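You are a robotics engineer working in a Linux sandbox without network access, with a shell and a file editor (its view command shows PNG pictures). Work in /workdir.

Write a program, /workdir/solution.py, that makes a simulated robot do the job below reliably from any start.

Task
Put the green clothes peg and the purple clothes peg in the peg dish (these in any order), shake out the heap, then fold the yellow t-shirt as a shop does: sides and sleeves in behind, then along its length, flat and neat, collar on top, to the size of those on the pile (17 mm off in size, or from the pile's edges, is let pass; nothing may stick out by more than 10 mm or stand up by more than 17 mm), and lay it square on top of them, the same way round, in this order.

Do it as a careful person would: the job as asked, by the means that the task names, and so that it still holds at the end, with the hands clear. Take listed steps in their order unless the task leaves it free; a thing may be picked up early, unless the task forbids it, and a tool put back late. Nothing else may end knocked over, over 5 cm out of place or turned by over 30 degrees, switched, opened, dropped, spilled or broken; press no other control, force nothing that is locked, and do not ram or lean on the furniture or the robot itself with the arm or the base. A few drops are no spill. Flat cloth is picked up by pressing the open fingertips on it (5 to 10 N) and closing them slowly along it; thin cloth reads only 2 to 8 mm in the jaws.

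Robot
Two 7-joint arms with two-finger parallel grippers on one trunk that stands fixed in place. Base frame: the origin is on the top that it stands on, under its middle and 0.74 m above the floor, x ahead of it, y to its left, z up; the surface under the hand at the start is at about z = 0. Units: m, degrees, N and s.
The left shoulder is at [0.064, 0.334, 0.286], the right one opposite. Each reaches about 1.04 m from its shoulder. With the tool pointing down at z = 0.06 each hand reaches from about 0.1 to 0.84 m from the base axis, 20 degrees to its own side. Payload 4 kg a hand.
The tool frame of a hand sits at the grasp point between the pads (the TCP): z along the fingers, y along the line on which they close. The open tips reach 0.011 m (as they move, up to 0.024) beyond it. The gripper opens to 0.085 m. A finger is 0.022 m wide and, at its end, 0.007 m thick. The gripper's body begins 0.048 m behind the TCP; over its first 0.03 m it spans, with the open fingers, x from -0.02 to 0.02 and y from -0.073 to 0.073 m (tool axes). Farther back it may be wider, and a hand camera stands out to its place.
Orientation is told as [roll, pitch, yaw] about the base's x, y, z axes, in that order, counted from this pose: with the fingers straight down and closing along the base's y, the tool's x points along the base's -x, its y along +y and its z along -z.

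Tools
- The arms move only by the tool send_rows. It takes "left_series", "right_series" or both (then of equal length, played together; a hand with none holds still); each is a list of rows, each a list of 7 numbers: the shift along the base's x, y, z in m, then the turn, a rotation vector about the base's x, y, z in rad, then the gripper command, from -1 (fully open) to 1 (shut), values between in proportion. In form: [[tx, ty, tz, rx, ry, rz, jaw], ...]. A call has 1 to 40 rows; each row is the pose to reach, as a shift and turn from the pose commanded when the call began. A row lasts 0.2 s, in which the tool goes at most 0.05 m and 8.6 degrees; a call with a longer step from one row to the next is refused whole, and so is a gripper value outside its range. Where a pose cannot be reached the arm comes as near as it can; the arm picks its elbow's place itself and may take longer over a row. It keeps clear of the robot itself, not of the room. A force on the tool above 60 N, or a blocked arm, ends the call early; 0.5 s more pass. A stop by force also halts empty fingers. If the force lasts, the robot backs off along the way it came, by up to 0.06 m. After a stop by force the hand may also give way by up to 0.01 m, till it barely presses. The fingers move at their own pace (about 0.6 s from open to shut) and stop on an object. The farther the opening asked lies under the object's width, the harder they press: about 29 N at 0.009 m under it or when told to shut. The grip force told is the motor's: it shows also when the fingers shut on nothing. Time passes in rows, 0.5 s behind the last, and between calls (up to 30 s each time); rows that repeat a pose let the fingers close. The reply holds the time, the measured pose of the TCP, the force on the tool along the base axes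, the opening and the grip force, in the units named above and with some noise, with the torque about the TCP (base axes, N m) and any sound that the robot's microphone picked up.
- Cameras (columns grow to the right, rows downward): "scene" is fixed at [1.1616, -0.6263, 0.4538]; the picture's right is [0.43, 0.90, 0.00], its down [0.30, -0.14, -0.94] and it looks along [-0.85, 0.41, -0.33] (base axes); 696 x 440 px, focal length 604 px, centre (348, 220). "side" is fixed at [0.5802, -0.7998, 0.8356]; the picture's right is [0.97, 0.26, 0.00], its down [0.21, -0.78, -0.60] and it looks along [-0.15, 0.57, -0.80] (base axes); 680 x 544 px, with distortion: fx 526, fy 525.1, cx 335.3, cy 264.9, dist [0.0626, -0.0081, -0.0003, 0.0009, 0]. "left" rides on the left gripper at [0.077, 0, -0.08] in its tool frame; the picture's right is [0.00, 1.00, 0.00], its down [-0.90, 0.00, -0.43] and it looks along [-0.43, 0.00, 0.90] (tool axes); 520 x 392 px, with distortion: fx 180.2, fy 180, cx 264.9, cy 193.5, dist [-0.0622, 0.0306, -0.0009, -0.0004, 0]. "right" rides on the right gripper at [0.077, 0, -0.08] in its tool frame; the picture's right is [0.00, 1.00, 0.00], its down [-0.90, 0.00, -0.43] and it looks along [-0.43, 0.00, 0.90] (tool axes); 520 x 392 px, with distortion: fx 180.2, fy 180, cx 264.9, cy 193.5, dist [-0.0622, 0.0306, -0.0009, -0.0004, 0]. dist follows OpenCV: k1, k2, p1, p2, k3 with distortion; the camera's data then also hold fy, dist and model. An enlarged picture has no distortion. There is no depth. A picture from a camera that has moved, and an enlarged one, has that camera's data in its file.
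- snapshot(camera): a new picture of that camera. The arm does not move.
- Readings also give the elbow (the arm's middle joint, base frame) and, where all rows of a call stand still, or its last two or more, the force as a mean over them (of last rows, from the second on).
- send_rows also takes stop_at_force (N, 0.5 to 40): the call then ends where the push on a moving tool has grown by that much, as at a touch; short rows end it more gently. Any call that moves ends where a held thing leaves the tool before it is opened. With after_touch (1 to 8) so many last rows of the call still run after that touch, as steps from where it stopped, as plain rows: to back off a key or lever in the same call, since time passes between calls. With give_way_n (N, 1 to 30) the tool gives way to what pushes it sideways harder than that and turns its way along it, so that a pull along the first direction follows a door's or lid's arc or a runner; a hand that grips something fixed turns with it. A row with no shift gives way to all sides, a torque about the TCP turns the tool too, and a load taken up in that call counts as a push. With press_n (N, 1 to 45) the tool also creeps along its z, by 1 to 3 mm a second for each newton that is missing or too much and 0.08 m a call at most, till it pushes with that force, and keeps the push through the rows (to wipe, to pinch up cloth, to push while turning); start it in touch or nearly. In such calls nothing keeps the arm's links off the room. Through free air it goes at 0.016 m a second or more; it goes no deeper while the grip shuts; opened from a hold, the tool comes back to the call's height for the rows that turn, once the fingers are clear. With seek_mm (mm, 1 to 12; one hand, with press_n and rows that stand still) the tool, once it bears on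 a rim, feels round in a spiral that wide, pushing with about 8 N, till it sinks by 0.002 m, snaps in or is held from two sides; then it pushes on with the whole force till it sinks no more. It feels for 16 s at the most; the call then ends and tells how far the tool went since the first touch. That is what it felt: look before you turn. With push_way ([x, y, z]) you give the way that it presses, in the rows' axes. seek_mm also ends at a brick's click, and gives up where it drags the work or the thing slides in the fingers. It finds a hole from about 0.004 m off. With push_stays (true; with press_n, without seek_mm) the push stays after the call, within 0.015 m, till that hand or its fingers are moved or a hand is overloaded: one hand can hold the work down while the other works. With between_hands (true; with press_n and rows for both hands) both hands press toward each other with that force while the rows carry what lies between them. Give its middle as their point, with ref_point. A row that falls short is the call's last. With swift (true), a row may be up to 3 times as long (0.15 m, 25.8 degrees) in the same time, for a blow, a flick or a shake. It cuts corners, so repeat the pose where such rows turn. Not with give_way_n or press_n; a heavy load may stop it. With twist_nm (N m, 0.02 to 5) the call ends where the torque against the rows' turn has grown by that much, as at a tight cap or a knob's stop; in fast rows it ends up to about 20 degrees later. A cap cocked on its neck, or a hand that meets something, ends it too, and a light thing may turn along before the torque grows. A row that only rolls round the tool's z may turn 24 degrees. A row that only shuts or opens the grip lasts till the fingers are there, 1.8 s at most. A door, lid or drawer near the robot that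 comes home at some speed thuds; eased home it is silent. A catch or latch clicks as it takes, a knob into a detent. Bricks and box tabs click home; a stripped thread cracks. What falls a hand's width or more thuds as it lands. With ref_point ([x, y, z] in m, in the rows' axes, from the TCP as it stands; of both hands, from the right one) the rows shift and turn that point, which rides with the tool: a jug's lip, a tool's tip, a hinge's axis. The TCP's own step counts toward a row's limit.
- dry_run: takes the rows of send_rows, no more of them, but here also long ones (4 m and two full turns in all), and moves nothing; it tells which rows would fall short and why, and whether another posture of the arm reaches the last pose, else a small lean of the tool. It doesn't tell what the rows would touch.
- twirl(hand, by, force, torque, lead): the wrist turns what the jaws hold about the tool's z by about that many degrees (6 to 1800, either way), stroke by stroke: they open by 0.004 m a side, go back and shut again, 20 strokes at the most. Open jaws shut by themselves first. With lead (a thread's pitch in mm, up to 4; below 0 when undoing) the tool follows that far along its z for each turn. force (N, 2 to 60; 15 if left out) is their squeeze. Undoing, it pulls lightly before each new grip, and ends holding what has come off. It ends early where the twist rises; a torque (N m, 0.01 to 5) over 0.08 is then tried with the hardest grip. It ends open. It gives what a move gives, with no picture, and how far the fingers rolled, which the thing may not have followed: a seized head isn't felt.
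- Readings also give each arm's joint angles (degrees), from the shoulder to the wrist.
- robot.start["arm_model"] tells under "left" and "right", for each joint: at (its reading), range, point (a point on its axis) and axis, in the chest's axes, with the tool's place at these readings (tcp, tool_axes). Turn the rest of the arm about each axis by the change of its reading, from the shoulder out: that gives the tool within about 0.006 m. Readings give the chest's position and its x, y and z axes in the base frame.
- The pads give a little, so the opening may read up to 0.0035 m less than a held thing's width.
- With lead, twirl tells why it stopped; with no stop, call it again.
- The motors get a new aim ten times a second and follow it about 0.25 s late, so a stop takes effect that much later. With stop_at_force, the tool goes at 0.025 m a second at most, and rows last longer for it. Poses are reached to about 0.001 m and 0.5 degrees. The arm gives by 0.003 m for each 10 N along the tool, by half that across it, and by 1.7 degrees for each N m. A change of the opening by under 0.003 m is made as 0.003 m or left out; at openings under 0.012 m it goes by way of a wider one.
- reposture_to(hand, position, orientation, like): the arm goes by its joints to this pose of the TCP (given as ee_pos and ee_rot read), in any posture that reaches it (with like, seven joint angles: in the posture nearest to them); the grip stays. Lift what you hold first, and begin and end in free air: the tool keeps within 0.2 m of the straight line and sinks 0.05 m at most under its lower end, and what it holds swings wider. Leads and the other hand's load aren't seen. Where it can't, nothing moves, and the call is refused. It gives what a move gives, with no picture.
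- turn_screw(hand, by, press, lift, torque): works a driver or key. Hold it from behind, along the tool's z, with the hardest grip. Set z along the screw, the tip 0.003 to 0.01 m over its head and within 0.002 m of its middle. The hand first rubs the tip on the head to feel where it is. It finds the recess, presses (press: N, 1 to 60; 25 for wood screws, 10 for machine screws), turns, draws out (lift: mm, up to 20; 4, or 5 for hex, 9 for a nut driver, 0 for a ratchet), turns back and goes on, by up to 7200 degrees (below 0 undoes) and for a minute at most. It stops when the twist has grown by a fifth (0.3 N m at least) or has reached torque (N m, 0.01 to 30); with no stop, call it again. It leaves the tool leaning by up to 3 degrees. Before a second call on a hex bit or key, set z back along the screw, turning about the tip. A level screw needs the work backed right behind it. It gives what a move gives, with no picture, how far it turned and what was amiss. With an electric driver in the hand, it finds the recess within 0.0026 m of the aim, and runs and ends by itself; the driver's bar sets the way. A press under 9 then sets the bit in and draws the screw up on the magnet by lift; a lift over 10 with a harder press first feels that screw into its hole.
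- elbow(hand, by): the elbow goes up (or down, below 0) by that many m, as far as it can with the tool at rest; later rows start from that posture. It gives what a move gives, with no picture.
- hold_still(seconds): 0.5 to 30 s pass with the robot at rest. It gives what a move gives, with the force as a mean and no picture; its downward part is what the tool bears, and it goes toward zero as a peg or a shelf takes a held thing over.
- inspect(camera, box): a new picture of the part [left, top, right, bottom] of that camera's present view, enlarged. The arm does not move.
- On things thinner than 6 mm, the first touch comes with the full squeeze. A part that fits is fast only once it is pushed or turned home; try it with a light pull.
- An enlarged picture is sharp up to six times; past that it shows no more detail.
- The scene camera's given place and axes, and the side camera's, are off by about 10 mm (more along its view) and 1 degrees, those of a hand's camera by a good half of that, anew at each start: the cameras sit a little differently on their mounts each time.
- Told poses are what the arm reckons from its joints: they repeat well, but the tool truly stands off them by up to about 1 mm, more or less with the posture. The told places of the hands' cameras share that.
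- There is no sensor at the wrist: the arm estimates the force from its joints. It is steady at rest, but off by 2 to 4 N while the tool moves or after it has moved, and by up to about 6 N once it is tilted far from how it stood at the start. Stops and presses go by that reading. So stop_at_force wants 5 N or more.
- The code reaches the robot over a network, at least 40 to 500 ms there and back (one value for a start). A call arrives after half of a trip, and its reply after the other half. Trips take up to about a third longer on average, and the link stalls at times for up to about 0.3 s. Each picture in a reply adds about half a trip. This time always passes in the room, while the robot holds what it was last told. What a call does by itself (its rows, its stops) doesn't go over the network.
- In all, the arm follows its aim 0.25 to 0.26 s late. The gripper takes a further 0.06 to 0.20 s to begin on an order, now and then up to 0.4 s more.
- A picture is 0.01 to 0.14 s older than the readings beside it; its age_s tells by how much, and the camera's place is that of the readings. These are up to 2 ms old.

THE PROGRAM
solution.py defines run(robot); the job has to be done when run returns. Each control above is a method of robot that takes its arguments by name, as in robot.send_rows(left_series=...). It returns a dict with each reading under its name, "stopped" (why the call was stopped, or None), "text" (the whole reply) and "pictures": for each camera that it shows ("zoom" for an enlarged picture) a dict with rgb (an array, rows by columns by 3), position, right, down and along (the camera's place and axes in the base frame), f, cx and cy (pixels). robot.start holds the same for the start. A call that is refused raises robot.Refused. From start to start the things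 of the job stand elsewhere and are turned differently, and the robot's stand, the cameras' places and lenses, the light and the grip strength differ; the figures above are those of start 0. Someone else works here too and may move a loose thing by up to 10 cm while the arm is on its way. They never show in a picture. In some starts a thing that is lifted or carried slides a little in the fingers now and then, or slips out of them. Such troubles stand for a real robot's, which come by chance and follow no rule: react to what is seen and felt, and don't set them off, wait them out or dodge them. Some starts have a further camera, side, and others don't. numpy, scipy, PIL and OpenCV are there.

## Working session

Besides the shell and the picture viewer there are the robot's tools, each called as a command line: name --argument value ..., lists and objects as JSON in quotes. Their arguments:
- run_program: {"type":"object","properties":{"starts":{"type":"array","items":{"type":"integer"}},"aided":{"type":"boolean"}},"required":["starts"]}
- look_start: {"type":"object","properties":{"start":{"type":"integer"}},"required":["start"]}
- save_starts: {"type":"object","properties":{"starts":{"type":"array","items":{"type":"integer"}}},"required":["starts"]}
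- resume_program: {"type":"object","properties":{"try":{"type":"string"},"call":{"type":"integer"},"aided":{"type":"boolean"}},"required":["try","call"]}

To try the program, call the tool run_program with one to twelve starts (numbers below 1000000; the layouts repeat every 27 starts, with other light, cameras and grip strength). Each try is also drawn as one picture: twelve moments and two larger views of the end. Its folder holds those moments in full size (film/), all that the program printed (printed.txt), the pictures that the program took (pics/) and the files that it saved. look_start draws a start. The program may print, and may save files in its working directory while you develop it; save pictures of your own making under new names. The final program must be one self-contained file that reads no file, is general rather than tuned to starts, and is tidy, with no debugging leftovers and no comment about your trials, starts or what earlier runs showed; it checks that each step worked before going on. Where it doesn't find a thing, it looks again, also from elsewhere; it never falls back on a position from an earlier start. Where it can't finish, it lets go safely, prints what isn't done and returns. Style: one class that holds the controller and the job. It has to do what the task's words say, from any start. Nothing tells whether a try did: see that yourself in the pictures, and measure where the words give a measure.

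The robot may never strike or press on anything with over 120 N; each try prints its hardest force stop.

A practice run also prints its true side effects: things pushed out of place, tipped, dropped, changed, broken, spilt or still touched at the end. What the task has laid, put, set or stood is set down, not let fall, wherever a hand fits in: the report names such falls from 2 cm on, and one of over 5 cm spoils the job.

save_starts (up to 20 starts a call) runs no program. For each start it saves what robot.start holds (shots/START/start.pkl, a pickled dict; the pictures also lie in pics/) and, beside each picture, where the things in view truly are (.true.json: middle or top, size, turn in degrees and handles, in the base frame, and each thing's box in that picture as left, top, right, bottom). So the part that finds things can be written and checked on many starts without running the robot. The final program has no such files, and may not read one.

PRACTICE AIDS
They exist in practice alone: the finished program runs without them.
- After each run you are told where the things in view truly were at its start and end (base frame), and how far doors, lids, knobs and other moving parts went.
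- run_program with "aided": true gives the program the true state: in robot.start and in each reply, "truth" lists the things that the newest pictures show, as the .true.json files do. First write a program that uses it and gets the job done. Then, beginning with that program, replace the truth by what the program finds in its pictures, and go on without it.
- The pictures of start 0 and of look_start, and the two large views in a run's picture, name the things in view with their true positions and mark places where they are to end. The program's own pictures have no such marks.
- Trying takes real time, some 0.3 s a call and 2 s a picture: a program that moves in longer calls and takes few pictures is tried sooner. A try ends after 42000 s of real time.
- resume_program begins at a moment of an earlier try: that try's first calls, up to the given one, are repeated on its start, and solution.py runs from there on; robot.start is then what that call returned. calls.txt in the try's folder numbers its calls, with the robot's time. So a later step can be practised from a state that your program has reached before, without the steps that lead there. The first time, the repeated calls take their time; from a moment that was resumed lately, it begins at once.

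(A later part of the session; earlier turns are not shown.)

View /workdir/view/cat.png

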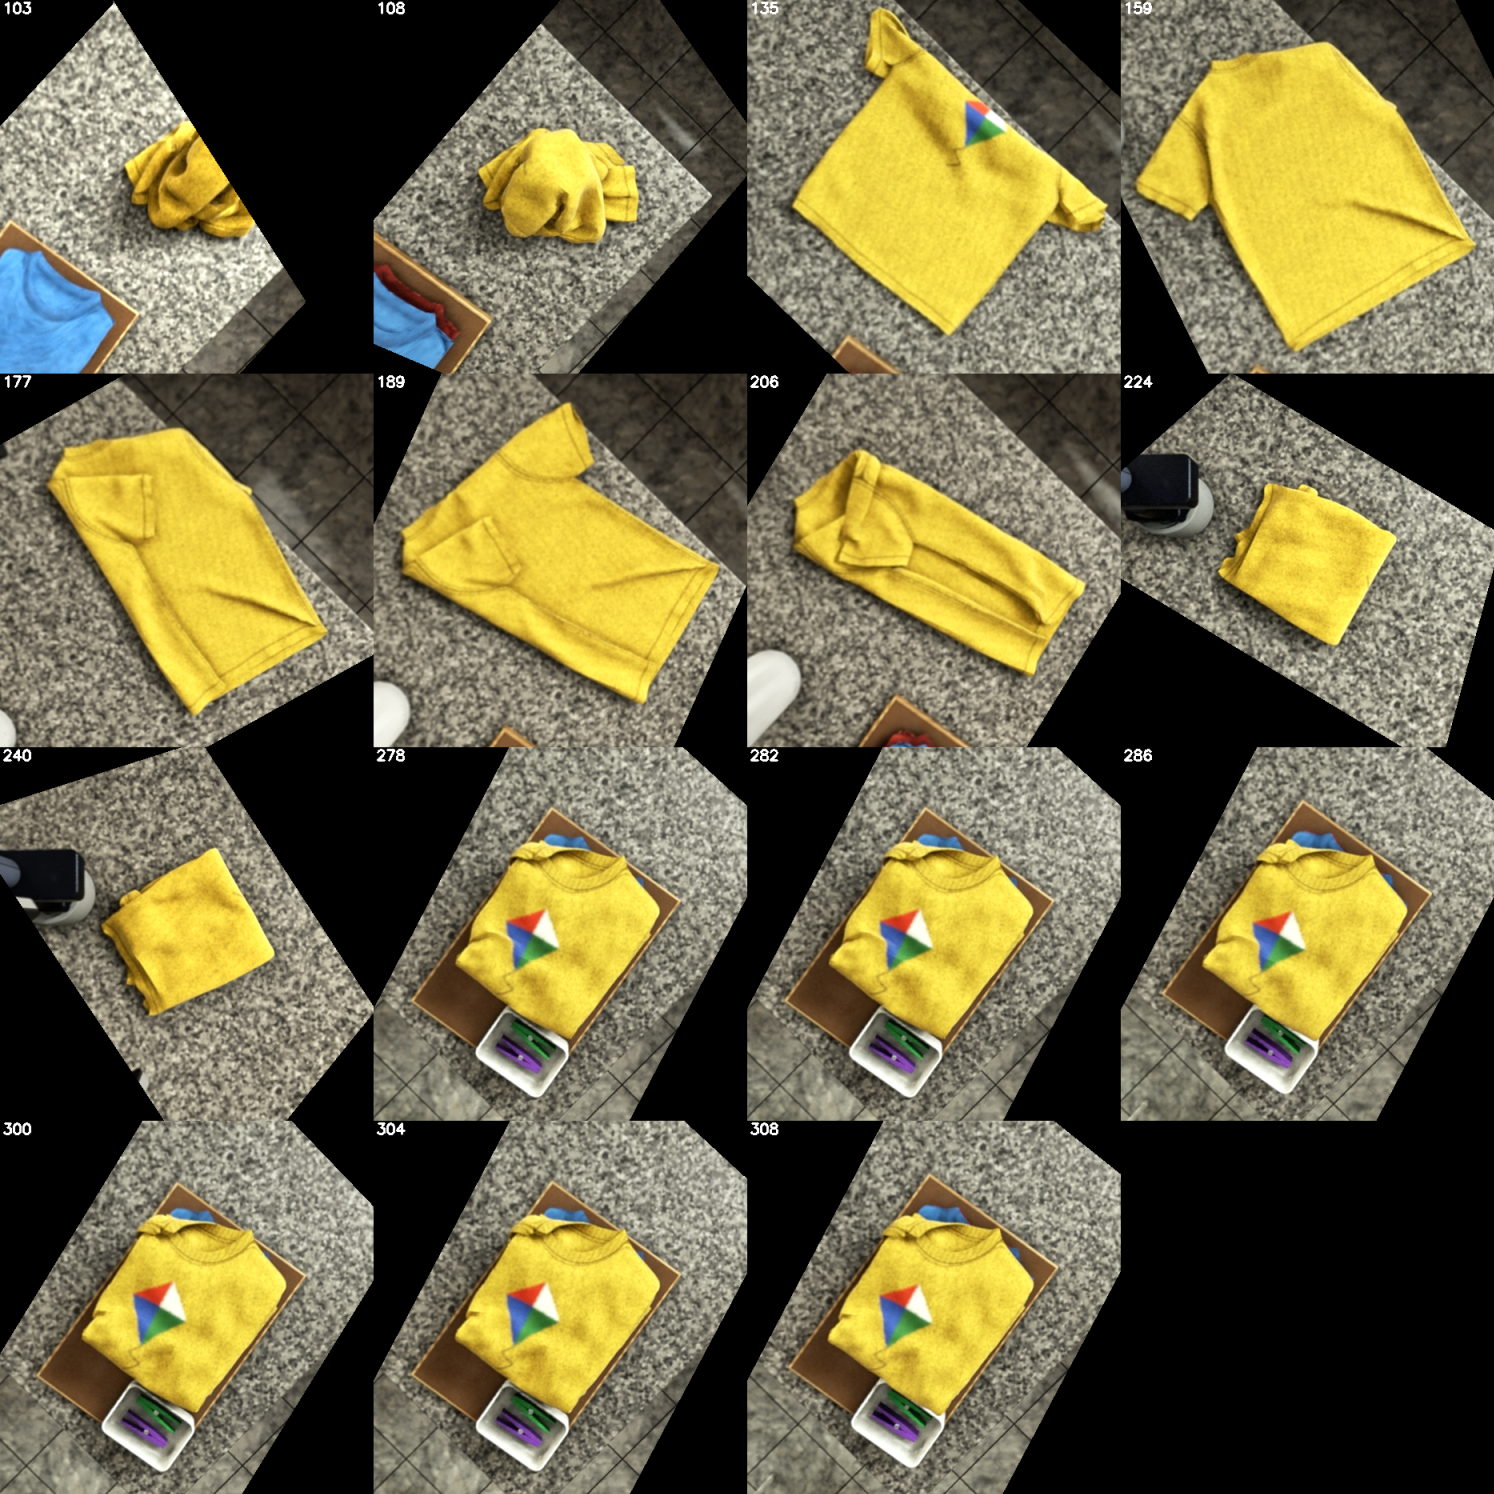

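```bash
cd /workdir; cat src/d_things.py
```

```text
# ---------------------------------------------------------------- the things

BOARD_TOP, PILE_TOP, DISH_FLOOR, DISH_RIM = 0.012, 0.054, 0.004, 0.030
BOARD, PILE, DISH = (0.24, 0.36), (0.189, 0.229), (0.08, 0.11)
BOARD_UNDER_PILE = (-0.002, -0.049, -1.4)       # the board's frame in that of the pile on its end
PEGS = ('green', 'purple')
FEET = np.array([[0, 0], [0.06, 0.33], [0.06, -0.33]])      # where the robot stands on the counter


def mirrored(half):
    return np.vstack([half, np.array(half)[::-1] * [-1, 1]])


def along(polygon, step):
    """Points about `step` apart along a line of points."""
    run = np.r_[0, np.cumsum(np.linalg.norm(np.diff(polygon, axis=0), axis=1))]
    return np.transpose([np.interp(np.arange(0, run[-1], step), run, values) for values in np.transpose(polygon)])


# The edge of the shirt lying flat, from the middle of its hem, and of the shirt drawn out by its cuffs.
SHIRT = along(mirrored([(0, 0), (0.155, 0), (0.16, 0.255), (0.20, 0.255),
                        (0.245, 0.325), (0.135, 0.40), (0.05, 0.44), (0, 0.43)]), 0.01)
DRAPED = along(mirrored([(0, -0.035), (0.235, -0.035), (0.235, 0.02), (0.17, 0.07), (0.17, 0.31), (0, 0.31)]), 0.01)
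HEM, LENGTH = 0.31, 0.44
CREASE, WAIST = 0.088, 0.226    # the hem is folded up at y = WAIST, where the side creases lie at x = -CREASE and CREASE
TAPER = 2.2                     # each side crease closes in toward the hem by this angle, so that the chest hides the hem
PACKET = along(mirrored([(0, WAIST), (0.092, WAIST), (0.092, LENGTH), (0, LENGTH)]), 0.01)
THICK = 0.031                   # where the folded shirt is thicker than this, it is patted down
# Where the open hand is put to pat the folded shirt down on its most layered parts, from its middle.
LAYERED = (-0.064, 0), (-0.064, -0.048), (0, -0.048), (0.064, -0.048), (0.064, 0), (0, 0)
INSET, DEEP = 0.024, 0.044      # how much a pinch gathers from an edge of the cloth, and from the fold of the packet


def folded_in(*sides):
    """The shirt's edge when these sides (-1 left, 1 right) are folded in."""
    x, y = SHIRT.T
    for side in sides:
        x = side * np.minimum(side * x, CREASE + (y - WAIST) * np.tan(np.radians(TAPER)))
    return np.c_[x, y]


# A step of the work, in the shirt's frame: the shirt's edge, the two grips (x, y, heading into the cloth),
# a point of the crease if it is a fold, the planner's cost for it where it is easy, and, if the shirt is drawn
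# out on the counter, how far apart the hands are, how far it hangs down from them and how high they lift it.
Step = namedtuple('Step', 'edge grips crease usual hang', defaults=[None])
DRAPE = Step(DRAPED, [(0.145, 0.27, 180), (-0.145, 0.27, 180)], None, 0, (0.468, 0.30, 0.42))
LAY = Step(SHIRT * [1, 1.07], [(-0.141, INSET, 0), (0.141, INSET, 0)], None, 0.3, (HEM - 0.024, LENGTH - INSET, 0.47))
DOUBLE = Step(folded_in(-1, 1), [(-0.069, 0.022, 0), (0.069, 0.022, 0)], (0, WAIST), 0.4)
STACK = Step(PACKET, [(-0.062, WAIST + DEEP, 0), (0.062, WAIST + DEEP, 0)], None, 1.5)


def steps_from(first):
    """The steps from the flat shirt to the pile when this side is folded in first."""
    return [Step(edge, [(side * x, y, side * (90 - TAPER)) for x, y in ((0.135, 0.014), (0.213, 0.313))],
                 (side * CREASE, WAIST), 0.1)
            for side, edge in ((first, SHIRT), (-first, folded_in(first)))] + [DOUBLE, STACK]


# ---------------------------------------------------------------- the shirt's outline


def outline_of(mask, cells):
    """Points 2 mm apart round a patch, anticlockwise."""
    contour = max(cv2.findContours(np.uint8(mask), cv2.RETR_EXTERNAL, cv2.CHAIN_APPROX_NONE)[0], key=len)[:, 0]
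    points = along(ndimage.gaussian_filter1d(cells[contour[:, 1], contour[:, 0]], 1.5, axis=0, mode='wrap'), 0.002)
    return points if cv2.contourArea(np.float32(points), True) > 0 else points[::-1]


def depth_in(polygon, points):
    """How far points lie inside a polygon; below 0 outside."""
    polygon = np.float32(polygon * 1000)
    return np.array([cv2.pointPolygonTest(polygon, (x * 1000, y * 1000), True) for x, y in points]) / 1000


def corners_of(outline, reach=16):
    """Indices of an outline's convex corners, and its inner angle everywhere."""
    angle = (heading((np.roll(outline, reach, 0) - outline).T) - heading((np.roll(outline, -reach, 0) - outline).T)) % 360
    return np.flatnonzero((angle == ndimage.minimum_filter1d(angle, 2 * reach + 1, mode='wrap')) & (angle < 140)), angle


def seam_strength(edge, colour, cells):
    """How clearly a dark line of stitches runs a finger's width inside a stretch of outline."""
    inward = toward(heading((edge[10:] - edge[:-10]).T) + 90).T
    spots = edge[5:-5, None] + inward[:, None] * np.arange(0.003, 0.028, 0.001)[:, None]
    shade = cv2.remap(np.float32(np.log(colour[..., :2].mean(2) + 0.05)),
                      np.float32((spots - cells[0, 0]) * 1000), None, cv2.INTER_LINEAR)
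    shade = ndimage.uniform_filter1d(shade, 15, axis=0)
    return np.median((np.minimum(shade[:, :-8], shade[:, 8:]) - shade[:, 4:-4]).max(1))


def find_hem(outline, colour, cells):
    """The stretch of outline between two corners that is as long, straight and stitched as the hem, or None."""
    corners, angle = corners_of(outline)
    best = 1.3, None
    for i, j in itertools.permutations(corners, 2):
        edge = np.roll(outline, -i, 0)[:(j - i) % len(outline) + 1]
        length, span = 0.002 * len(edge), np.linalg.norm(edge[-1] - edge[0])
        if span > 0.18 and length < HEM + 0.07:
            cost = (abs(length - HEM - 0.004) / 0.03 + (length - span) / 0.05
                    + (abs(angle[i] - 90) + abs(angle[j] - 90)) / 80
                    + max(1.2 - 20 * seam_strength(edge, colour, cells), 0))
            DEBUG.append((round(cost, 2), round(length, 3), round(span, 3), int(angle[i]), int(angle[j]), round(float(seam_strength(edge, colour, cells)), 3)))  # DEV
            best = min(best, (cost, edge), key=lambda found: found[0])
    return best[1]


def fit_edges(outline, start, points):
    """The frame near `start` in which points lie best on an outline."""
    def placed(values):
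        return moved(start, *(values - 1) * [0.1, 0.1, 30])
    return placed(least_squares(lambda values: depth_in(outline, outer(placed(values), points)), np.ones(3),
                                loss='cauchy', f_scale=0.004, diff_step=0.004).x)


def fit_shirt(outline):
    """The frame in which the flat shirt fits an outline best."""
    tries = [moved(np.array([*outline.mean(0), angle]), *-SHIRT.mean(0)) for angle in range(0, 360, 10)]
    return fit_edges(outline, min(tries, key=lambda frame: np.abs(depth_in(outline, outer(frame, SHIRT))).mean()),
                     body_of(SHIRT))


def body_of(edge):
    return edge[np.abs(edge[:, 0]) < 0.165]


def sides_of(outline, frame, low, high):
    """x of an outline's left and right side at levels from low to high."""
    x, y = inner(frame, outline).T
    return np.array([np.percentile(x[np.abs(y - level) < 0.006], (0, 100)) for level in np.linspace(low, high, 12)
                     if y.min() < level < y.max()])


def edges_off(frame, outline):
    """How far the worst of an outline's four extremes lies from the edge of a pile in this frame."""
    points = inner(frame, outline)
    return np.abs(np.array([-points.min(0), points.max(0)]) - np.divide(PILE, 2)).max()


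def stretch_between(outline, a, b):
    """The outline from its corner nearest a to its corner nearest b."""
    corners = corners_of(outline)[0]
    i, j = (corners[np.linalg.norm(outline[corners] - point, axis=1).argmin()] for point in (a, b))
    return np.roll(outline, -i, 0)[:(j - i) % len(outline) + 1]


def edge_grip(outline, point, inward, inset=INSET):
    """The frame `inset` inside the outline's edge, on the line through a point; its y axis points into the cloth."""
    frame = np.array([*point[:2], inward])
    x, y = inner(frame, outline).T
    near = (np.abs(x) < 0.004) & (np.abs(y) < 0.05)
    return moved(frame, 0, (y[near].min() if near.any() else 0) + inset)


def hem_grips(outline, hem):
    """Grips on the hem's left and right corner, as seen looking into the cloth."""
    return [edge_grip(outline, hem[k], heading(b - a) + 90) for k, a, b in ((7, hem[4], hem[30]), (-8, hem[-31], hem[-5]))]


def tip_grips(outline, rank=0, held=()):
    """Grips on two corners that lie far apart and were not just held, the one farther from the robot first."""
    def merit(pair):
        return np.linalg.norm(pair[0] - pair[1]) - 0.15 * sum(any(np.linalg.norm(point - place) < 0.09 for place in held)
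                                                              for point in pair)

    corners = outline[corners_of(outline, 8)[0]]
    pairs = sorted(itertools.combinations(corners if len(corners) > 1 else outline[::20], 2), key=merit, reverse=True)
    a, b = sorted(pairs[rank % len(pairs)], key=lambda point: -np.linalg.norm(point))
    grips = []
    for tip, other in (a, b), (b, a):
        close = outline[np.linalg.norm(outline - tip, axis=1) < 0.03]
        grips.append(edge_grip(outline, close.mean(0), heading(other - tip), INSET + 0.004))
    return grips


# ---------------------------------------------------------------- ways of the fingertips with cloth


def pair_track(grips, middle, turn, span, z):
    """Poses for two hands that took these grips, with the line between them turned, moved and `span` long."""
    line = toward(heading(grips[1][:2] - grips[0][:2]) + turn)
    return [pose(middle + line * side * span / 2, z, grip[2] + turn) for side, grip in zip((-1, 1), grips)]


def lay_tracks(grips, site, span, drop, height):
    """Lifts cloth by two grips and draws it out down the y axis of a site, the first grip on the left."""
    middle, gap = (grips[0][:2] + grips[1][:2]) / 2, np.linalg.norm(grips[1][:2] - grips[0][:2])
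    turn = wrap(site[2] - 90 - heading(grips[1][:2] - grips[0][:2]))
    top = outer(site, (0, drop + 0.04))
    steps = [(middle + (top - middle) * k, turn * k, gap, z)
             for k, z in ((0, 0), (0.1, 0.5 * height), (0.5, height), (1, height))]
    steps += [(outer(site, (0, y)), turn, span, z)
              for y, z in ((drop + 0.04, height), (drop + 0.04, drop + 0.03), (0.6 * drop, 0.57 * drop),
                           (0.04, 0.025), (0, 0.005), (-0.035, 0.005))]
    return list(zip(*[pair_track(grips, *step) for step in steps]))


def fold_tracks(grips, crease):
    """Carries each grip over in an arc to its mirror image in the crease through a point."""
    tracks = []
    for grip in grips:
        reach = 2 * inner(grip, crease)[1]
        z, rise = np.interp(reach, [0.15, 0.22], [0.009, 0.016]), np.interp(reach, [0.3, 0.4], [0.375, 0.31]) * reach
        tracks.append([pose(outer(grip, (0, reach * k)), z * max(k, 0) + rise * up, grip[2], 0, -toward(grip[2]) * lean)
                       for k, up, lean in ((-0.02 / reach, 0, 0), (0.17, 0.72, 0), (0.5, 1, 0),
                                           (0.85, 0.62, 10), (1, 0, 15))])
    return tracks


def side_grips(outline, shirt, side):
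    """Grips on the hem corner and on the cuff of one side (-1 left, 1 right) of a shirt that lies flat."""
    x, y = inner(shirt, outline).T
    corner, cuff = (side * x - y).argmax(), (side * x - np.maximum(0.24 - y, 0) + 0.1 * y).argmax()
    return [edge_grip(outline, outer(shirt, (x[k], y[k] + shift)), shirt[2] + side * (90 - TAPER), inset)
            for k, shift, inset in ((corner, 0.014, 0.02), (cuff, -0.012, INSET))]


def end_grips(outline, shirt, step, inset):
    """The grips of a step on the end away from the collar."""
    y = inner(shirt, outline)[:, 1].min()
    return [edge_grip(outline, outer(shirt, (grip[0], y)), shirt[2], inset) for grip in step.grips]


def hang_tracks(grips, goal, turn):
    """Lifts the folded shirt by its fold till it hangs, turns it, and lays it down the other way up, collar first.

    The middle between the grips ends at `goal`.
    """
    start = np.mean(grips, 0)
    end = np.array([*goal, start[2] + turn])
    lifted, over = moved(start, 0, 0.13), moved(end, 0, -0.175)
    steps = [(moved(start, 0, -0.01), 0, 0), (moved(start, 0, 0.045), 0.1, 0), (lifted, 0.21, 0)]
    steps += [(lifted + (over - lifted) * k, 0.285, 0) for k in np.linspace(0.2, 1, 2 + int(abs(turn) / 25))]
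    steps += [(moved(end, 0, -y), PILE_TOP + z, lean)
              for y, z, lean in ((0.163, 0.19, 0), (0.121, 0.166, 5), (0.066, 0.128, 12),
                                 (0.025, 0.071, 20), (0.005, 0.029, 25), (0, 0.008, 25))]
    return [[pose(outer(frame, inner(start, grip[:2])), z, frame[2], 0, -toward(frame[2]) * lean)
             for frame, z, lean in steps] for grip in grips]


def set_back(path):
    """The path with the fingertips set back against their lean, since cloth leaves them the way they point."""
    def offset(p, first):
        across, first_across = p[3:5] @ toward(p[5]), first[3:5] @ toward(first[5])
        twist = (across - first_across) * np.interp(p[2], [0.06, 0.2], [0.00013, 0.00033])
        return 0.0003 * (p[3:5] - across * toward(p[5])) + twist * toward(p[5])

    return path[:1] + [{hand: changed(p, xy=p[:2] - offset(p, path[0][hand])) for hand, p in poses.items()}
                       for poses in path[1:]]


def slide_frames(edge, frame, goal):
    """Frames through which the shirt passes when it is moved straight to a goal and turned about its middle."""
    middle = edge.mean(0)
    a, b = moved(frame, *middle), moved(goal, *middle)
    return [moved(a + (b - a) * k, *-middle) for k in np.linspace(0, 1, 3 + int(abs(b[2] - a[2]) / 20))]


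def slide_tracks(edge, frames, floor=0.0):
    """Presses on the shirt and takes it through these frames: the packet under one open hand, else under two shut ones."""
    spots, z, gap = ([PACKET.mean(0)], 0.004, OPEN) if edge is PACKET else ([(0, 0.07), (0, 0.31)], 0.0005, 0)
    return [[pose(outer(frame, spot), floor + z, frame[2] + 90, gap) for frame in frames] for spot in spots]
```

```bash
cd /workdir; cat src/e_job.py
```

```text
# ---------------------------------------------------------------- the controller and the job

TRANSIT = 0.14      # fingertip height at which a hand passes over everything
SLIDE = 1.2         # the effort from which the shirt is rather slid to a better place


class ShirtFolder:
    """Drives the two arms and does the job."""

    def __init__(self, robot):
        self.robot, self.reading, self.still = robot, robot.start, False
        self.at = {}                                # the pose last commanded, by hand
        self.fix, self.grey = {}, {}                # by hand: its camera's correction and the counter's colour in it
        self.counter = self.counter_size = self.board = self.pile = self.dish = None
        self.places = {}                            # where the shirt, the pile and the pegs were last seen
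        self.sites, self.drapes = [], []            # costs and frames of places to fold the shirt, and to first lay it out
        self.shaken = False
        for hand in HANDS:
            self.sync(hand, OPEN)
        self.dev_start()  # DEV

    # ------------------------------------------------------------ moving

    def sync(self, hand, gap):
        """Takes the measured pose for the commanded one."""
        turn = Rotation.from_euler('xyz', self.reading[hand + '_ee_rot'], degrees=True)
        fingers = turn.apply([0, 0, -1])
        lean = unit(fingers[:2]) * np.degrees(np.arccos(min(-fingers[2], 1)))
        p = np.array([*(self.reading[hand + '_ee_pos'] + fingers * tip_reach(gap)), *lean, 0, gap])
        p[5] = (turn_of(p).inv() * turn).as_rotvec(degrees=True)[2]
        p[5] += wrap(roll_of(hand, p)) - roll_of(hand, p)
        self.at[hand] = p

    def home(self):
        """Brings each arm to rest with its elbow up and its wrist untwisted."""
        todo = list(HANDS)
        for hand in HANDS * 2:
            if hand in todo:
                p, side = REST[hand], 1 if hand == 'left' else -1
                joints = [-side * heading(p[:2] - SHOULDER[hand][:2]), 15, 0, 90, 0, 75, -side * roll_of(hand, p)]
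                try:
                    self.reading = self.robot.reposture_to(hand=hand, position=tcp_of(p).tolist(),
                                                           like=np.array(joints).tolist(),
                                                           orientation=[0, 0, float(wrap(p[5]))])
                except self.robot.Refused:
                    continue
                self.sync(hand, self.reading[hand + '_finger_gap'])
                todo.remove(hand)
        if todo:
            raise RuntimeError('an arm cannot be brought to rest')

    def raise_elbows(self, hands):
        """Swings up each elbow that has sunk to one side."""
        for hand in hands:
            sunk = arm_model(hand, self.at[hand][None])[1][0, ELBOW, 2] - self.reading[hand + '_elbow'][2]
            self.say('elbow', hand, sunk)  # DEV
            if sunk > 0.015:
                with suppress(self.robot.Refused):
                    self.reading = self.robot.elbow(hand=hand, by=float(sunk))
                    self.say_move([hand], False, 0)  # DEV

    def rest(self, seconds):
        self.reading, self.still = self.robot.hold_still(seconds=seconds), True

    def rows(self, poses):
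        return {hand + '_series': [[*(tcp_of(p[hand]) - tcp_of(self.at[hand])).tolist(),
                                    *(turn_of(p[hand]) * turn_of(self.at[hand]).inv()).as_rotvec().tolist(),
                                    float(np.clip(1 - 2 * p[hand][6] / OPEN, -1, 1))] for p in poses] for hand in poses[0]}

    def move(self, path, step=0.044, rows=16, persist=0, **how):
        """Follows a path, at most `step` a row and `rows` a call. False if it was cut short.

        With `persist` it takes the path up again so many times, unless the hands have met something.
        """
        hands = [hand for hand in HANDS if any(hand in poses for poses in path)]
        full = [{hand: self.at[hand] for hand in hands}]
        for poses in path:
            full.append({**full[-1], **poses})
        pace, self.still = 3 if how.get('swift') else 1, False
        dense = between(full, step * pace, 8 * pace)[1:]
        for part in np.array_split(np.arange(len(dense)), -(-len(dense) // rows)):
            try:
                self.reading = self.robot.send_rows(**self.rows([dense[k] for k in part]), **how)
                short = bool(self.reading['stopped']) or 'out of reach' in self.reading['text']
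            except self.robot.Refused as refusal:
                self.say('REFUSED', refusal)  # DEV
                self.reading, short = self.robot.hold_still(seconds=0.5), True
            self.at.update({hand: dense[part[-1]][hand].copy() for hand in hands})
            short |= any(np.linalg.norm(tcp_of(self.at[hand]) - self.reading[hand + '_ee_pos']) > 0.015 for hand in hands)
            self.say_move(hands, short, len(part))  # DEV
            if short:
                for hand in hands:
                    self.sync(hand, self.at[hand][6])
                reached = min(part, key=lambda k: sum(np.linalg.norm(dense[k][hand][:3] - self.at[hand][:3])
                                                      for hand in hands))
                if persist and reached + 1 < len(dense) and not re.search('force|block', self.reading['stopped'] or ''):
                    self.raise_elbows(hands)
                    self.move(dense[reached + 1:], step, rows, persist - 1, **how)
                return False
        return True

    def shifted(self, hands, shift=(0, 0, 0), **new):
        return {hand: changed(self.at[hand], shift, **new) for hand in hands}

    def parked(self, path):
        """A pose for the hand that has no part in a path, well clear of it."""
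        busy, = path[0]
        idle, dense = HANDS[busy == 'left'], between([{busy: self.at[busy]}] + path, 0.08, 30)
        spots = np.array([changed(self.at[idle], z=max(self.at[idle][2], 0.25)), REST[idle], ASIDE[idle]])
        swept = arm_model(busy, np.array([poses[busy] for poses in dense]))[1].reshape(-1, 4) + [0, 0, 0, 0.06]
        lack, balls = arm_model(idle, spots)
        return {idle: spots[(lack + overlap(balls, swept) + [0, 0.001, 0.002]).argmin()]}

    def go(self, goal):
        """Takes both hands through free air to their goals."""
        for _ in range(2):
            now, end = (ease({h: changed(p, z=max(p[2], TRANSIT)) for h, p in poses.items()})[1]
                        for poses in (self.at, goal))
            clear = {hand: changed(p, xy=ASIDE[hand][:2], z=0.25, lean=(0, 0)) for hand, p in now.items()}
            ways = [[], [REST], [clear], [clear, REST]]
            for hand in HANDS:
                ways += [[{**now, hand: end[hand]}], [{**now, hand: clear[hand]}, {**end, hand: ASIDE[hand]}]]
            way = min(ways, key=lambda via: np.linalg.norm(strain([now, *via, end])) + 0.003 * len(via))
            if self.move([now, *way, end, goal], rows=40):
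                return True
            self.move([{hand: changed(p, z=max(p[2], TRANSIT)) for hand, p in self.at.items()}])
            self.home()
        return False

    def approach(self, path, above, gap):
        """Brings the hands over the start of a path."""
        goal = ease({hand: changed(p, -above * tool_axes(p)[:, 2], gap=gap) for hand, p in path[0].items()})[1]
        return self.go(goal if len(goal) > 1 else {**goal, **self.parked(path)})

    # ------------------------------------------------------------ looking

    def picture(self, hand, cells=None, z=0.0):
        """A picture from a hand at rest; with the cells of a map, enlarged on what it can see of them."""
        if not self.still:
            self.rest(0.5)
        picture = self.robot.snapshot(camera=hand)['pictures'][hand]
        if cells is not None:
            place, axes = camera_of(picture, self.fix[hand])
            spots = cells[::20, ::20].reshape(-1, 2)
            rays = (np.c_[spots, np.full(len(spots), z)] - place) @ axes.T
            pixels = picture['f'] * rays[:, :2] / np.maximum(rays[:, 2:], 0.02) + [picture['cx'], picture['cy']]
            low, high = (np.clip(edge, [70, 0], [450, 256]) for edge in (pixels.min(0), pixels.max(0)))
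            if (high - low).min() > 20:
                picture = self.robot.inspect(camera=hand, box=[int(v) for v in (*low, *high)])['pictures']['zoom']
        return {**picture, 'hand': hand, 'gap': self.reading[hand + '_finger_gap']}

    def view(self, picture, cells, z):
        colour, seen = top_view(picture, self.fix[picture['hand']], cells, z)
        return colour / self.grey[picture['hand']], seen

    def look(self, centre, half, z=0.0):
        """A picture from above of everything within `half` of a place."""
        point, found = np.array([*centre[:2], z]), []
        for hand in HANDS:
            poses, cost = viewpoints(hand, point, np.clip(half / 0.56, 0.24, 0.56))
            cost += (np.abs(poses[:, 5] - self.at[hand][5]) / 3000
                     + np.linalg.norm(poses[:, :2] - self.at[hand][:2], axis=1) / 20)
            found.append((cost.min(), {hand: poses[cost.argmin()]}))
        goal = min(found, key=lambda option: option[0])[1]
        (hand, p), = goal.items()
        self.go({**goal, **self.parked([goal, {hand: changed(p, z=p[2] / 2)}])})
        return self.picture(hand, raster(centre, half, 0.002), z)

    def on_counter(self, points, margin=0.0):
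        return box_distance(self.counter, self.counter_size, points) < -margin

    def survey(self):
        """Looks over the whole counter: calibrates the cameras and notes roughly where the things are."""
        self.say('survey')  # DEV
        shots, cells = [], raster((0.35, 0), 0.85, 0.002)
        stops = [((0.36, 0.28), 0.40, 180, (0, 12)), ((0.42, 0.24), 0.44, 270, (0, 0)), ((0.54, 0.24), 0.44, 270, (26, 0)),
                 ((0.38, 0.20), 0.40, 360, (0, 0)), ((0.34, 0.22), 0.22, 230, (0, 0)), ((0.42, 0.32), 0.42, 300, (10, 16))]
        for count, (xy, z, closing, lean) in enumerate(stops * 2, 1):
            flip = np.array([1, -1])
            self.go(ease({'left': pose(xy, z, closing, OPEN, lean),
                          'right': pose(xy * flip, z, 540 - closing, OPEN, lean * flip)})[1])
            shots = shots[-10:] + [(hand, self.picture(hand)) for hand in HANDS]
            if count % len(stops) == 0:
                self.fix, matches, error = calibrate(shots)
                self.say('calibrated', matches, error, self.fix)  # DEV
                if matches > 150 and error < 0.001:
                    break
        else:
            raise RuntimeError('the cameras cannot be calibrated')
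        views = [top_view(picture, self.fix[hand], cells, 0) for hand, picture in shots]
        self.counter, self.counter_size, bare = find_counter(views, cells)
        for hand in HANDS:
            self.grey[hand] = np.median(np.vstack([colour[seen & bare] for (colour, seen), shot in zip(views, shots)
                                                   if shot[0] == hand]), 0)
        self.places = {}
        for name, z in ('yellow', 0.02), ('blue', PILE_TOP), ('green', 0.025), ('purple', 0.025):
            votes = sum(blur(tinted(self.view(picture, cells, z)[0], name), 2) for _, picture in shots)
            votes *= self.on_counter(cells, -0.1)
            if votes.max() > 0.8:
                patches = ndimage.label(votes > 0.45 * votes.max())[0]
                self.places[name] = cells[patches == patches.flat[votes.argmax()]].mean(0)
        if 'yellow' in self.places:     # the counter goes on behind the shirt
            for half in 0.2, 0.3:
                picture = self.look(self.places['yellow'], half)
                views.append(top_view(picture, self.fix[picture['hand']], cells, 0))
            self.counter, self.counter_size, _ = find_counter(views, cells)
        self.say('counter', self.counter, self.counter_size, self.places, self.grey)  # DEV

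    def find(self, name, half, z, measure):
        """Looks at the thing of this colour until `measure` makes something of the picture, surveying anew if need be."""
        for attempt in range(4):
            if attempt == 2 or name not in self.places:
                self.survey()
            if name in self.places:
                found = measure(self.look(self.places[name], half + 0.1 * (attempt % 2), z))
                if found is not None:
                    return found
        raise RuntimeError(f'the {name} thing is not to be found')

    def measure_pile(self, picture):
        """Notes the frames of the pile and of its board."""
        cells = raster(self.places['blue'], 0.36, 0.001)
        colour, seen = self.view(picture, cells, PILE_TOP - 0.012)
        blue = largest(opened(tinted(colour, 'blue') & self.on_counter(cells, -0.08), 2))
        if blue.sum() < 5000:
            return None
        self.places['blue'] = cells[blue].mean(0)
        if blue.sum() < 30000 or (ndimage.binary_dilation(blue, iterations=3) & ~seen).any():
            return None
        self.pile = find_pile(cells[blue])
        self.board = moved(self.pile, *BOARD_UNDER_PILE)
        self.say('pile', self.pile, 'board', self.board)  # DEV
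        return self.pile

    # ------------------------------------------------------------ the pegs

    def floor_at(self, point):
        return BOARD_TOP if box_distance(self.board, BOARD, point[:2]) < 0.012 else 0.0

    def in_bounds(self, cells):
        """Where a peg or the dish can be: on the counter, or on the board, which may hide the counter's end."""
        return self.on_counter(cells, -0.03) | (box_distance(self.board, BOARD, cells) < 0.04)

    def dish_in(self, picture, near, half, guess=None):
        cells = raster(near, half, 0.001)
        colour, seen = self.view(picture, cells, BOARD_TOP + DISH_RIM)
        seen &= self.in_bounds(cells)
        frame, score = find_dish(colour, seen, cells, guess) if seen.any() else (None, 0)
        self.say('dish', frame, score)  # DEV
        return frame if score > (0.98 if guess is None else 0.66) else None

    def peg_in(self, picture, name):
        cells = raster(self.places[name], 0.25, 0.001)
        peg = find_peg(self.view(picture, cells, 0.025)[0], cells, name, self.in_bounds(cells))
        if peg:
            self.places[name] = peg[0][:2]
        return peg

    def find_the_dish(self):
        """Looks for the dish where it was, or else on the board's free end, then from straight above it."""
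        half = 0.2 if self.dish is None else 0.14
        for _ in range(6):
            near = self.board[:2] * 2 - self.pile[:2] if self.dish is None else self.dish[:2]
            picture = self.look(near, half, BOARD_TOP + DISH_RIM)
            frame = self.dish_in(picture, near, half)
            if frame is None:
                half = min(half + 0.08, 0.34)
            else:
                self.dish = frame
                if np.linalg.norm(frame[:2] - near) < 0.02 and half < 0.15:
                    return picture
                half = 0.14
        raise RuntimeError('the peg dish is not to be found')

    def peg_grip(self, frame, points, others, margin):
        """Where on a peg, and how wide open, the fingers pass best between it, the other peg and the dish with a margin."""
        best = -np.inf, None
        for lengthwise, across, gap in itertools.product((0, -0.007, 0.007, -0.014, 0.014), np.arange(-4, 5, 2) / 1000,
                                                         (0.024, 0.03, 0.036)):
            grip = moved(frame, across, lengthwise)
            room = []
            for side in -1, 1:
                finger = moved(grip, side * (gap / 2 + 0.004))
                room += [box_distance(finger, (0.008, 0.022), np.vstack([points, *others])).min(),
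                         box_distance(self.dish, DISH, outer(finger, CORNERS * (0.008, 0.022))).min() - margin]
            score = min(*room, 0.008) - 0.1 * abs(lengthwise) - 0.2 * abs(across)
            if score > best[0]:
                best = score, (grip, gap)
        return best[1]

    def dish_slot(self, name, pegs):
        """The frame in the dish in which a peg is to lie: along it, on the side that the other peg leaves free."""
        inside = [inner(self.dish, pegs[other][0][:2]) for other in pegs if other != name]
        taken = [x for x, y in inside if abs(x) < DISH[0] / 2 and abs(y) < DISH[1] / 2]
        return moved(self.dish, -0.015 * np.copysign(1, taken[0]) if taken else 0.013)

    def put_peg(self, name, pegs, failures):
        """One try at carrying a peg into the dish."""
        self.say('put', name)  # DEV
        frame = pegs[name][0]
        others = [pegs[other][1] for other in pegs if other != name]
        low, high = self.floor_at(frame) + 0.003, BOARD_TOP + DISH_RIM + 0.012
        slot, options = self.dish_slot(name, pegs), []
        for turn in wrap(2 * (slot[2] - frame[2])) / 2 + np.array([0, -180, 180]):
            cost, path = carry([pose(frame, low, frame[2] + 90), pose(slot, high, frame[2] + 90 + turn)])
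            options.append((cost + abs(turn) / 1500, path))
        path = min(options, key=lambda option: option[0])[1]
        (hand, first), = path[0].items()
        last = path[1][hand]
        self.approach([{hand: changed(first, -0.03 * tool_axes(first)[:, 0])}] + path, 0.075, 0.04)
        peg = self.peg_in(self.picture(hand), name)
        if not peg or np.linalg.norm(peg[0][:2] - frame[:2]) > 0.012 or abs(wrap(2 * (peg[0][2] - frame[2]))) > 30:
            return
        grip, gap = self.peg_grip(*peg, others, 0.002 * (1 + failures))
        first = changed(first, xy=grip[:2], yaw=first[5] + wrap(2 * (grip[2] - first[5])) / 2, gap=gap)
        first[2] += np.abs(tool_axes(first)[2, :2]) @ [0.011, 0.012]
        back = -tool_axes(first)[:, 2]
        if (self.move([{hand: changed(first, back * 0.05)}]) and self.move([{hand: first}], stop_at_force=10)
                and self.move([{hand: changed(first, gap=0)}] * 3) and self.holds_peg(hand)):
            self.move([{hand: changed(first, z=high, gap=0)}], 0.02)
            if not self.lower_peg(hand, last, (grip - peg[0])[:2] @ toward(first[5]), first[2] - self.floor_at(frame)):
                self.move([self.shifted([hand], z=high), {hand: changed(first, z=high, gap=0)}], 0.03)
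                self.move([{hand: changed(first, gap=0)}], stop_at_force=8)
        self.move([self.shifted([hand], gap=min(self.reading[hand + '_finger_gap'] + 0.008, gap))] * 3)
        self.move([self.shifted([hand], -0.06 * tool_axes(self.at[hand])[:, 2])], 0.03)

    def holds_peg(self, hand):
        return 0.006 < self.reading[hand + '_finger_gap'] < 0.024

    def lower_peg(self, hand, over, off_centre, height):
        """Looks at the dish once more and sets the held peg down in it. False if the peg is still held above it."""
        self.move([{hand: changed(over, -0.04 * tool_axes(over)[:, 0] * [1, 1, 0] + [0, 0, 0.008])}], 0.03)
        if not self.holds_peg(hand):
            return True
        if self.dish_in(self.picture(hand), self.dish[:2], 0.1, self.dish) is None:
            return False
        over = changed(over, xy=over[:2] + off_centre * toward(over[5]))
        floor = self.floor_at(self.dish) + DISH_FLOOR + height
        self.move([{hand: over}], 0.03)
        self.move([{hand: changed(over, z=floor + 0.0005)}], stop_at_force=8)
        return self.at[hand][2] < floor + 0.012

    def tidy_pegs(self):
        tried = []
        for _ in range(10):
            picture = self.find_the_dish()
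            pegs = {name: self.peg_in(picture, name) if name in self.places else None for name in PEGS}
            for name in PEGS:
                pegs[name] = pegs[name] or self.find(name, 0.14, 0.025, lambda shot: self.peg_in(shot, name))
            loose = [name for name in PEGS if np.percentile(box_distance(self.dish, DISH, pegs[name][1]), 98) > -0.002]
            self.say('pegs', {n: p[0] for n, p in pegs.items()}, loose)  # DEV
            if not loose:
                return
            name = max(loose, key=lambda peg: np.linalg.norm(pegs[peg][0][:2] - self.dish[:2]))
            self.put_peg(name, pegs, tried.count(name))
            tried.append(name)
        raise RuntimeError('the pegs are not both in the dish')
```

```bash
cd /workdir; sed -n 1,250p src/f_cloth.py
```

```text
    # ------------------------------------------------------------ cloth in the hands

    def top_at(self, grip, gap, margin=0.003):
        """The height of what lies under the cloth where fingers so far open come down on a grip."""
        fingers = outer(grip, along(np.array([0, -gap / 2]) + CORNERS[[0, 1, 2, 3, 0]] * (0.022, gap + 0.016), 0.01))
        knuckles = outer(grip, np.array([0, -gap / 2]) + CORNERS * (0.03, gap + 0.06))
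        if box_distance(self.pile, PILE, np.vstack([fingers, knuckles])).min() < margin:
            return PILE_TOP
        return BOARD_TOP if box_distance(self.board, BOARD, fingers).min() < margin else 0.0

    def above(self, p, z):
        """The pose with its fingertips at height z over what lies under the cloth there."""
        return resting(p, z + self.top_at(np.array([*(p[:2] + toward(p[5] + 90) * p[6] / 2), p[5] + 90]), p[6]))

    def cleared(self, grips, inset=INSET):
        """The grips, moved into the cloth till the fingers stand on the counter and clear of the board."""
        return [next((shifted for shifted in (moved(grip, 0, y) for y in np.arange(0, 0.06, 0.002))
                      if self.on_counter(shifted[:2]) and not self.top_at(shifted, inset + 0.01, 0.006)), grip)
                for grip in grips]

    def holds_cloth(self, hands):
        return all(self.reading[hand + '_finger_gap'] > 0.0009 for hand in hands)

    def lies_as_seen(self, hand, grip, outline):
        """Whether the hand above a grip sees the cloth's edge where the outline has it."""
        cells = raster(grip, 0.09, 0.001)
        colour, seen = self.view(self.picture(hand), cells, self.top_at(grip, INSET) + 0.005)
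        cloth = closed(opened(tinted(colour, 'yellow'), 2), 4)
        off = ndimage.distance_transform_edt(cloth) + ndimage.distance_transform_edt(~cloth)
        near = outline[np.linalg.norm(outline - outer(grip, (0, -0.02)), axis=1) < 0.035]
        column, row = np.int32((near - cells[0, 0]) * 1000).T
        off = off[row, column][seen[row, column]]
        self.say('edge', hand, len(off), np.median(off) if len(off) else None)  # DEV
        return len(off) < 5 or np.median(off) < 11

    def pinch(self, path, grips, outline, inset=INSET, tilt=0):
        """Takes the cloth at a path's start: the outer finger, lower by `tilt`, gathers its edge against the inner."""
        own = {hand: min(grips, key=lambda grip: np.linalg.norm(grip[:2] - p[:2])) for hand, p in path[0].items()}
        gap = inset + 0.01
        start = ease({hand: changed(p, xy=outer(own[hand], (0, -gap / 3)), lean=toward(own[hand][2]) * tilt)
                      for hand, p in path[0].items()}, True)[1]

        def jaws(opening, up):
            return {hand: resting(changed(p, xy=outer(own[hand], (0, -opening / 2 - 0.001)), gap=opening),
                                  self.top_at(own[hand], gap) + up)
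                    for hand, p in start.items()}

        self.home()
        if not (self.approach([jaws(gap, 0)] + path[1:], 0.08, gap)
                and all(self.lies_as_seen(hand, grip, outline) for hand, grip in own.items())):
            return False
        if self.move([ease(jaws(gap, 0.03))[1]]) and self.move([jaws(gap, 0)] * 2, 0.012):
            self.move([jaws(gap * part, 0) for part in (0.7, 0.4, 0.15, 0, 0)])
            if self.holds_cloth(own):
                return True
        self.move([jaws(gap, 0.006)] * 2 + [jaws(gap, 0.06)], 0.03)
        return False

    def release(self, hands, way, z, wipe=0.01, gap=0.024):
        """Opens the fingers, strokes the edge that they held toward the heading `way`, presses it down to z and rises."""
        apart, wiped = {}, {}
        for hand in hands:
            p = self.at[hand]
            out = np.r_[toward(way + wrap(2 * (p[5] + 90 - way)) / 2), 0]
            apart[hand] = resting(changed(p, out * gap / 2, gap=gap), p[2])
            wiped[hand] = changed(apart[hand], out * wipe)
        level = ease({hand: changed(p, lean=(0, 0)) for hand, p in wiped.items()}, True)[1]
        if strain([apart, level]).max() > strain([apart, wiped]).max() + 0.03:
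            level = wiped
            self.say('LEANING', 0, 0)  # DEV
        down = {hand: self.above(p, z) for hand, p in level.items()}
        level = {hand: changed(p, z=max(p[2], down[hand][2])) for hand, p in level.items()}
        self.move([apart, apart, level, down], 0.02, persist=1)
        self.move([ease(self.shifted(hands, (0, 0, rise)))[1] for rise in (0.03, 0.08)], 0.03, persist=1)

    # ------------------------------------------------------------ seeing the shirt

    def shirt_in(self, picture, z):
        """The shirt's outline, its hem if that shows, and whether its print shows. None unless it is all in view."""
        cells = raster(self.places['yellow'], 0.42, 0.001)
        colour, seen = self.view(picture, cells, z)
        yellow = largest(closed(opened(tinted(colour, 'yellow') & self.on_counter(cells, -0.1), 3), 4))
        if yellow.sum() < 8000:
            return None
        hull = cv2.fillConvexPoly(np.zeros(seen.shape, 'u1'), cv2.convexHull(cv2.findNonZero(np.uint8(yellow))), 1) > 0
        printed = opened((tinted(colour, 'green') | tinted(colour, 'blue') | tinted(colour, 'red')) & hull
                         & ((box_distance(self.board, BOARD, cells) > 0.01) | (z > PILE_TOP)), 2)
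        mask = ndimage.binary_fill_holes(largest(closed(yellow | printed, 4)))
        self.places['yellow'] = np.array(cv2.minEnclosingCircle(np.float32(cells[mask]))[0])
        if (ndimage.binary_dilation(mask, iterations=3) & ~seen).any():
            return None
        outline = outline_of(mask, cells)
        self.dev_view(colour, cells, outline); self.last = picture  # DEV
        return outline, find_hem(outline, colour, cells), (printed & mask).sum() > 100

    def see_shirt(self, half, z=0.005):
        if 'yellow' in self.places and box_distance(self.pile, PILE, self.places['yellow']) < 0:
            z = PILE_TOP + 0.02
        return self.find('yellow', half, z, lambda picture: self.shirt_in(picture, z))

    def misfit(self, outline, shirt, edge):
        """How far from the outline the points of an edge lie that are not beyond the counter."""
        points = outer(shirt, edge)
        return np.abs(depth_in(outline, points[self.on_counter(points)]))

    def follow(self, shirt, edge):
        """Looks at the shirt, which should lie about in this frame and have this edge. Gives its outline and its frame."""
        self.places['yellow'] = outer(shirt, (edge.min(0) + edge.max(0)) / 2)
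        outline = self.see_shirt(*((0.18, 0.012) if edge is PACKET else (0.28, 0.005)))[0]
        body = body_of(edge)
        shirt = fit_edges(outline, shirt, body[self.on_counter(outer(shirt, body))])
        self.dev_frame(shirt, edge); self.say('follow', shirt, np.percentile(self.misfit(outline, shirt, body), (50, 90, 100)), np.int32(sides_of(outline, shirt, edge[:, 1].min() + 0.02, 0.39)[::2].T * 1000).tolist()); self.keep()  # DEV
        return outline, shirt

    # ------------------------------------------------------------ finding room for the shirt

    def clearance(self, points):
        """How far points on the counter are from the board and from the robot's feet."""
        return np.min([box_distance(self.board, BOARD, points),
                       *(np.linalg.norm(points - foot, axis=-1) - 0.05 for foot in FEET)], 0)

    def crowding(self, step, origins, angle):
        """A cost for the room that the shirt and the fingers lack in a step, for frames at these origins and one heading."""
        area = raster((0, 0.22), 0.24, 0.04).reshape(-1, 2)
        area = np.vstack([step.edge[::3], area[depth_in(step.edge, area) > 0.015]])
        fingers = np.vstack([outer(np.array(grip), CORNERS * (0.022, 0.046) - (0, 0.016)) for grip in step.grips])
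        area, fingers = (origins[:, None] + outer(np.array([0, 0, angle]), points) for points in (area, fingers))
        margin = np.minimum(self.clearance(fingers), 0.008 - box_distance(self.counter, self.counter_size, fingers)).min(1)
        cost = (np.interp(self.clearance(area).min(1), [-0.2, -0.01, 0.012], [20, 1.1, 0])
                + np.interp(margin, [-1, 0.004, 0.024], [150, 0.7, 0]))
        weight, allowed = (500, 0) if step is DOUBLE or step is STACK else (160, 0.012)
        cost += weight * np.maximum(box_distance(self.counter, self.counter_size, area) - allowed, 0).mean(1)
        if step is DRAPE:   # the doubled chest weighs enough to pull the shirt off the counter
            chest = origins[:, None] + outer(np.array([0, 0, angle]), [(x, -0.04) for x in (-0.16, -0.05, 0.05, 0.16)])
            cost += 200 * np.maximum(box_distance(self.counter, self.counter_size, chest), 0).mean(1)
        if step.hang:       # the hands pass along two lines, which have to keep away from the robot's feet
            lines = [(side * step.hang[0] / 2, y) for side in (-1, 1) for y in np.arange(-0.03, step.hang[1] + 0.05, 0.03)]
            lines = origins[:, None] + outer(np.array([0, 0, angle]), lines)
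            cost += 40 * np.maximum(0.125 - np.linalg.norm(lines[:, :, None] - FEET, axis=-1).min((1, 2)), 0)
        return cost

    def rough_effort(self, step, origins, angle):
        """A quick guess at `effort`, for frames at these origins and one heading."""
        grips = [moved(np.array([0, 0, angle]), *grip) for grip in step.grips]
        inward = (grips[1] - grips[0])[:2]
        lean = unit(inward) * 14 * (np.linalg.norm(inward) < 0.2)
        pair = np.array([pose(outer(grip, (0, -0.015)), 0, grip[2], 0, lean * side) for grip, side in zip(grips, (1, -1))])
        pairs = pair + np.c_[origins, np.zeros((len(origins), 5))][:, None]
        cost = self.crowding(step, origins, angle) + 20 * handiness(pairs)
        if step is LAY:
            cost += 5 * handiness(pairs + [*toward(angle) * LENGTH, 0.42, 0, 0, 0, 0])
        return cost

    def effort(self, step, shirt):
        """How hard a step is with the shirt in this frame: 0 where it is easy."""
        grips, outward = [moved(shirt, *grip) for grip in step.grips], 0
        if step is LAY:
            cost = share([track[5::2] for track in lay_tracks(grips, moved(shirt, 0, INSET), *LAY.hang)], firm=())[0]
        else:
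            cost, path = (self.plan_stack(grips) if step is STACK else
                          share([track[::2] for track in fold_tracks(grips, outer(shirt, step.crease))]))
            outward = sum(max(-p[3:5] @ toward(grips[0][2]), 0) for p in path[0].values())
        return cost - step.usual + outward / 8 + self.crowding(step, shirt[None, :2], shirt[2])[0]

    def total_effort(self, steps, shirt, limit=np.inf):
        """The effort of the first step, and of each later one or of sliding the shirt for it. Counts up to a limit."""
        cost = self.effort(steps[0], shirt)
        for step in steps[1:]:
            if cost < limit:
                crowded = self.crowding(step, shirt[None, :2], shirt[2])[0] > SLIDE
                cost += SLIDE if crowded else min(self.effort(step, shirt), SLIDE)
        return cost

    def places_for(self, steps, near=None):
        """For each heading the frame that promises best for these steps, with a rough cost and that of sliding there."""
        middle, found = steps[0].edge.mean(0), []
        radius = np.linalg.norm(steps[0].edge - middle, axis=1).max()
        most = 180 if near is None else 150 if steps[0] is STACK else 60
        centres = raster((0.4, 0), 0.45, 0.0125).reshape(-1, 2)
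        centres = centres[(self.clearance(centres) > 0.09) & self.on_counter(centres, 0.07) & (centres[:, 0] > 0.12)]
        away = np.linalg.norm(centres - ((0.38, 0) if near is None else outer(near, middle)), axis=1)
        for turn in range(-most, min(most + 1, 180), 15):
            angle = turn + (0 if near is None else near[2])
            origins = centres - outer(np.array([0, 0, angle]), middle)
            travel = away / 3 if near is None else (away + radius * np.radians(abs(turn))) / 0.3
            few = np.argsort(self.crowding(steps[0], origins, angle) + travel)[:400:2]
            cost = self.rough_effort(steps[0], origins[few], angle) + travel[few]
            few, cost = few[np.argsort(cost)[:60]], np.sort(cost)[:60]
            cost += sum(np.minimum(self.rough_effort(step, origins[few], angle), SLIDE) for step in steps[1:])
            k = few[cost.argmin()]
            found.append((cost.min(), travel[k], np.array([*origins[k], angle])))
        return sorted(found, key=lambda place: place[0])

    def plan_sites(self):
        """Notes where the shirt could be laid to be folded, and where it could first be drawn out, with their costs."""
        self.sites = []
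        places = [(rough, site, steps) for steps in ([LAY] + steps_from(first) for first in (-1, 1))
                  for rough, _, site in self.places_for(steps)]
        for rough, site, steps in sorted(places, key=lambda place: place[0])[:24]:
            limit = min([found[0] for found in self.sites] + [12]) + 2.5
            if not any(np.allclose(site, found[1]) for found in self.sites):
                cost = self.total_effort(steps, site, limit)
                self.sites += [(cost, site)] * bool(cost < limit)
        self.sites.sort(key=lambda found: found[0])
        self.drapes = [(rough + min(cost - self.sites[0][0] + (wrap(site[2] - drape[2]) / 80) ** 2
                                    for cost, site in self.sites), drape)
                       for rough, _, drape in self.places_for([DRAPE])]
        self.say('sites', [(round(c, 2), s.round(3).tolist()) for c, s in self.sites])  # DEV

    def plan_slide(self, edge, shirt, goal, floor=0.0):
        """Cost and path for sliding the shirt from its frame to another."""
        frames = slide_frames(edge, shirt, goal)
        room = [self.clearance(outer(frame, edge)).min() for frame in frames]
        cost, path = share(slide_tracks(edge, frames, floor), firm=range(len(frames)) if edge is PACKET else ())
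        return cost / 2 + 50 * max(min(room[0], 0.008) - min(room), 0), path

    def slide(self, path):
        """Presses the fingertips on the shirt and takes it along a path."""
        (z, gap), *_ = (p[[2, 6]] for p in path[0].values())
        path = [{hand: resting(p, z) for hand, p in poses.items()} for poses in path]
        self.home()
        if self.approach(path, 0.07, gap) and self.move(path[:1], 0.015):
            self.move(path, 0.012)
        self.move([ease(self.shifted(path[0], z=z + 0.08))[1]], 0.02)

    def make_room(self, steps, outline, shirt, failures):
        """Slides the shirt on if the first of these steps is hard or has failed here. Gives its outline and frame."""
        for _ in range(3):
            here = self.effort(steps[0], shirt) + 0.6 * failures
            self.say('effort', here, self.crowding(steps[0], shirt[None, :2], shirt[2]))  # DEV
            if here < SLIDE:
                break
            best = self.total_effort(steps, shirt) + 0.6 * failures - 0.2, None, None
            for _, travel, goal in self.places_for(steps, shirt)[:12]:
                cost = travel + self.total_effort(steps, goal, best[0] - travel)
                if cost < best[0] and travel > 0.08:
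                    more, path = self.plan_slide(steps[0].edge, shirt, goal)
                    best = min(best, (cost + more, path, goal), key=lambda found: found[0])
            self.say('slide', best[0], shirt, best[2])  # DEV
            if best[1] is None:
                break
            self.slide(best[1])
            (outline, shirt), failures = self.follow(best[2], steps[0].edge), 0
        return outline, shirt

    # ------------------------------------------------------------ spreading the shirt

    def plan_lay(self, step, grips, shunned):
        """Path, grips and site of the easiest way to draw the shirt out. No path if the grips are hard to reach."""
```

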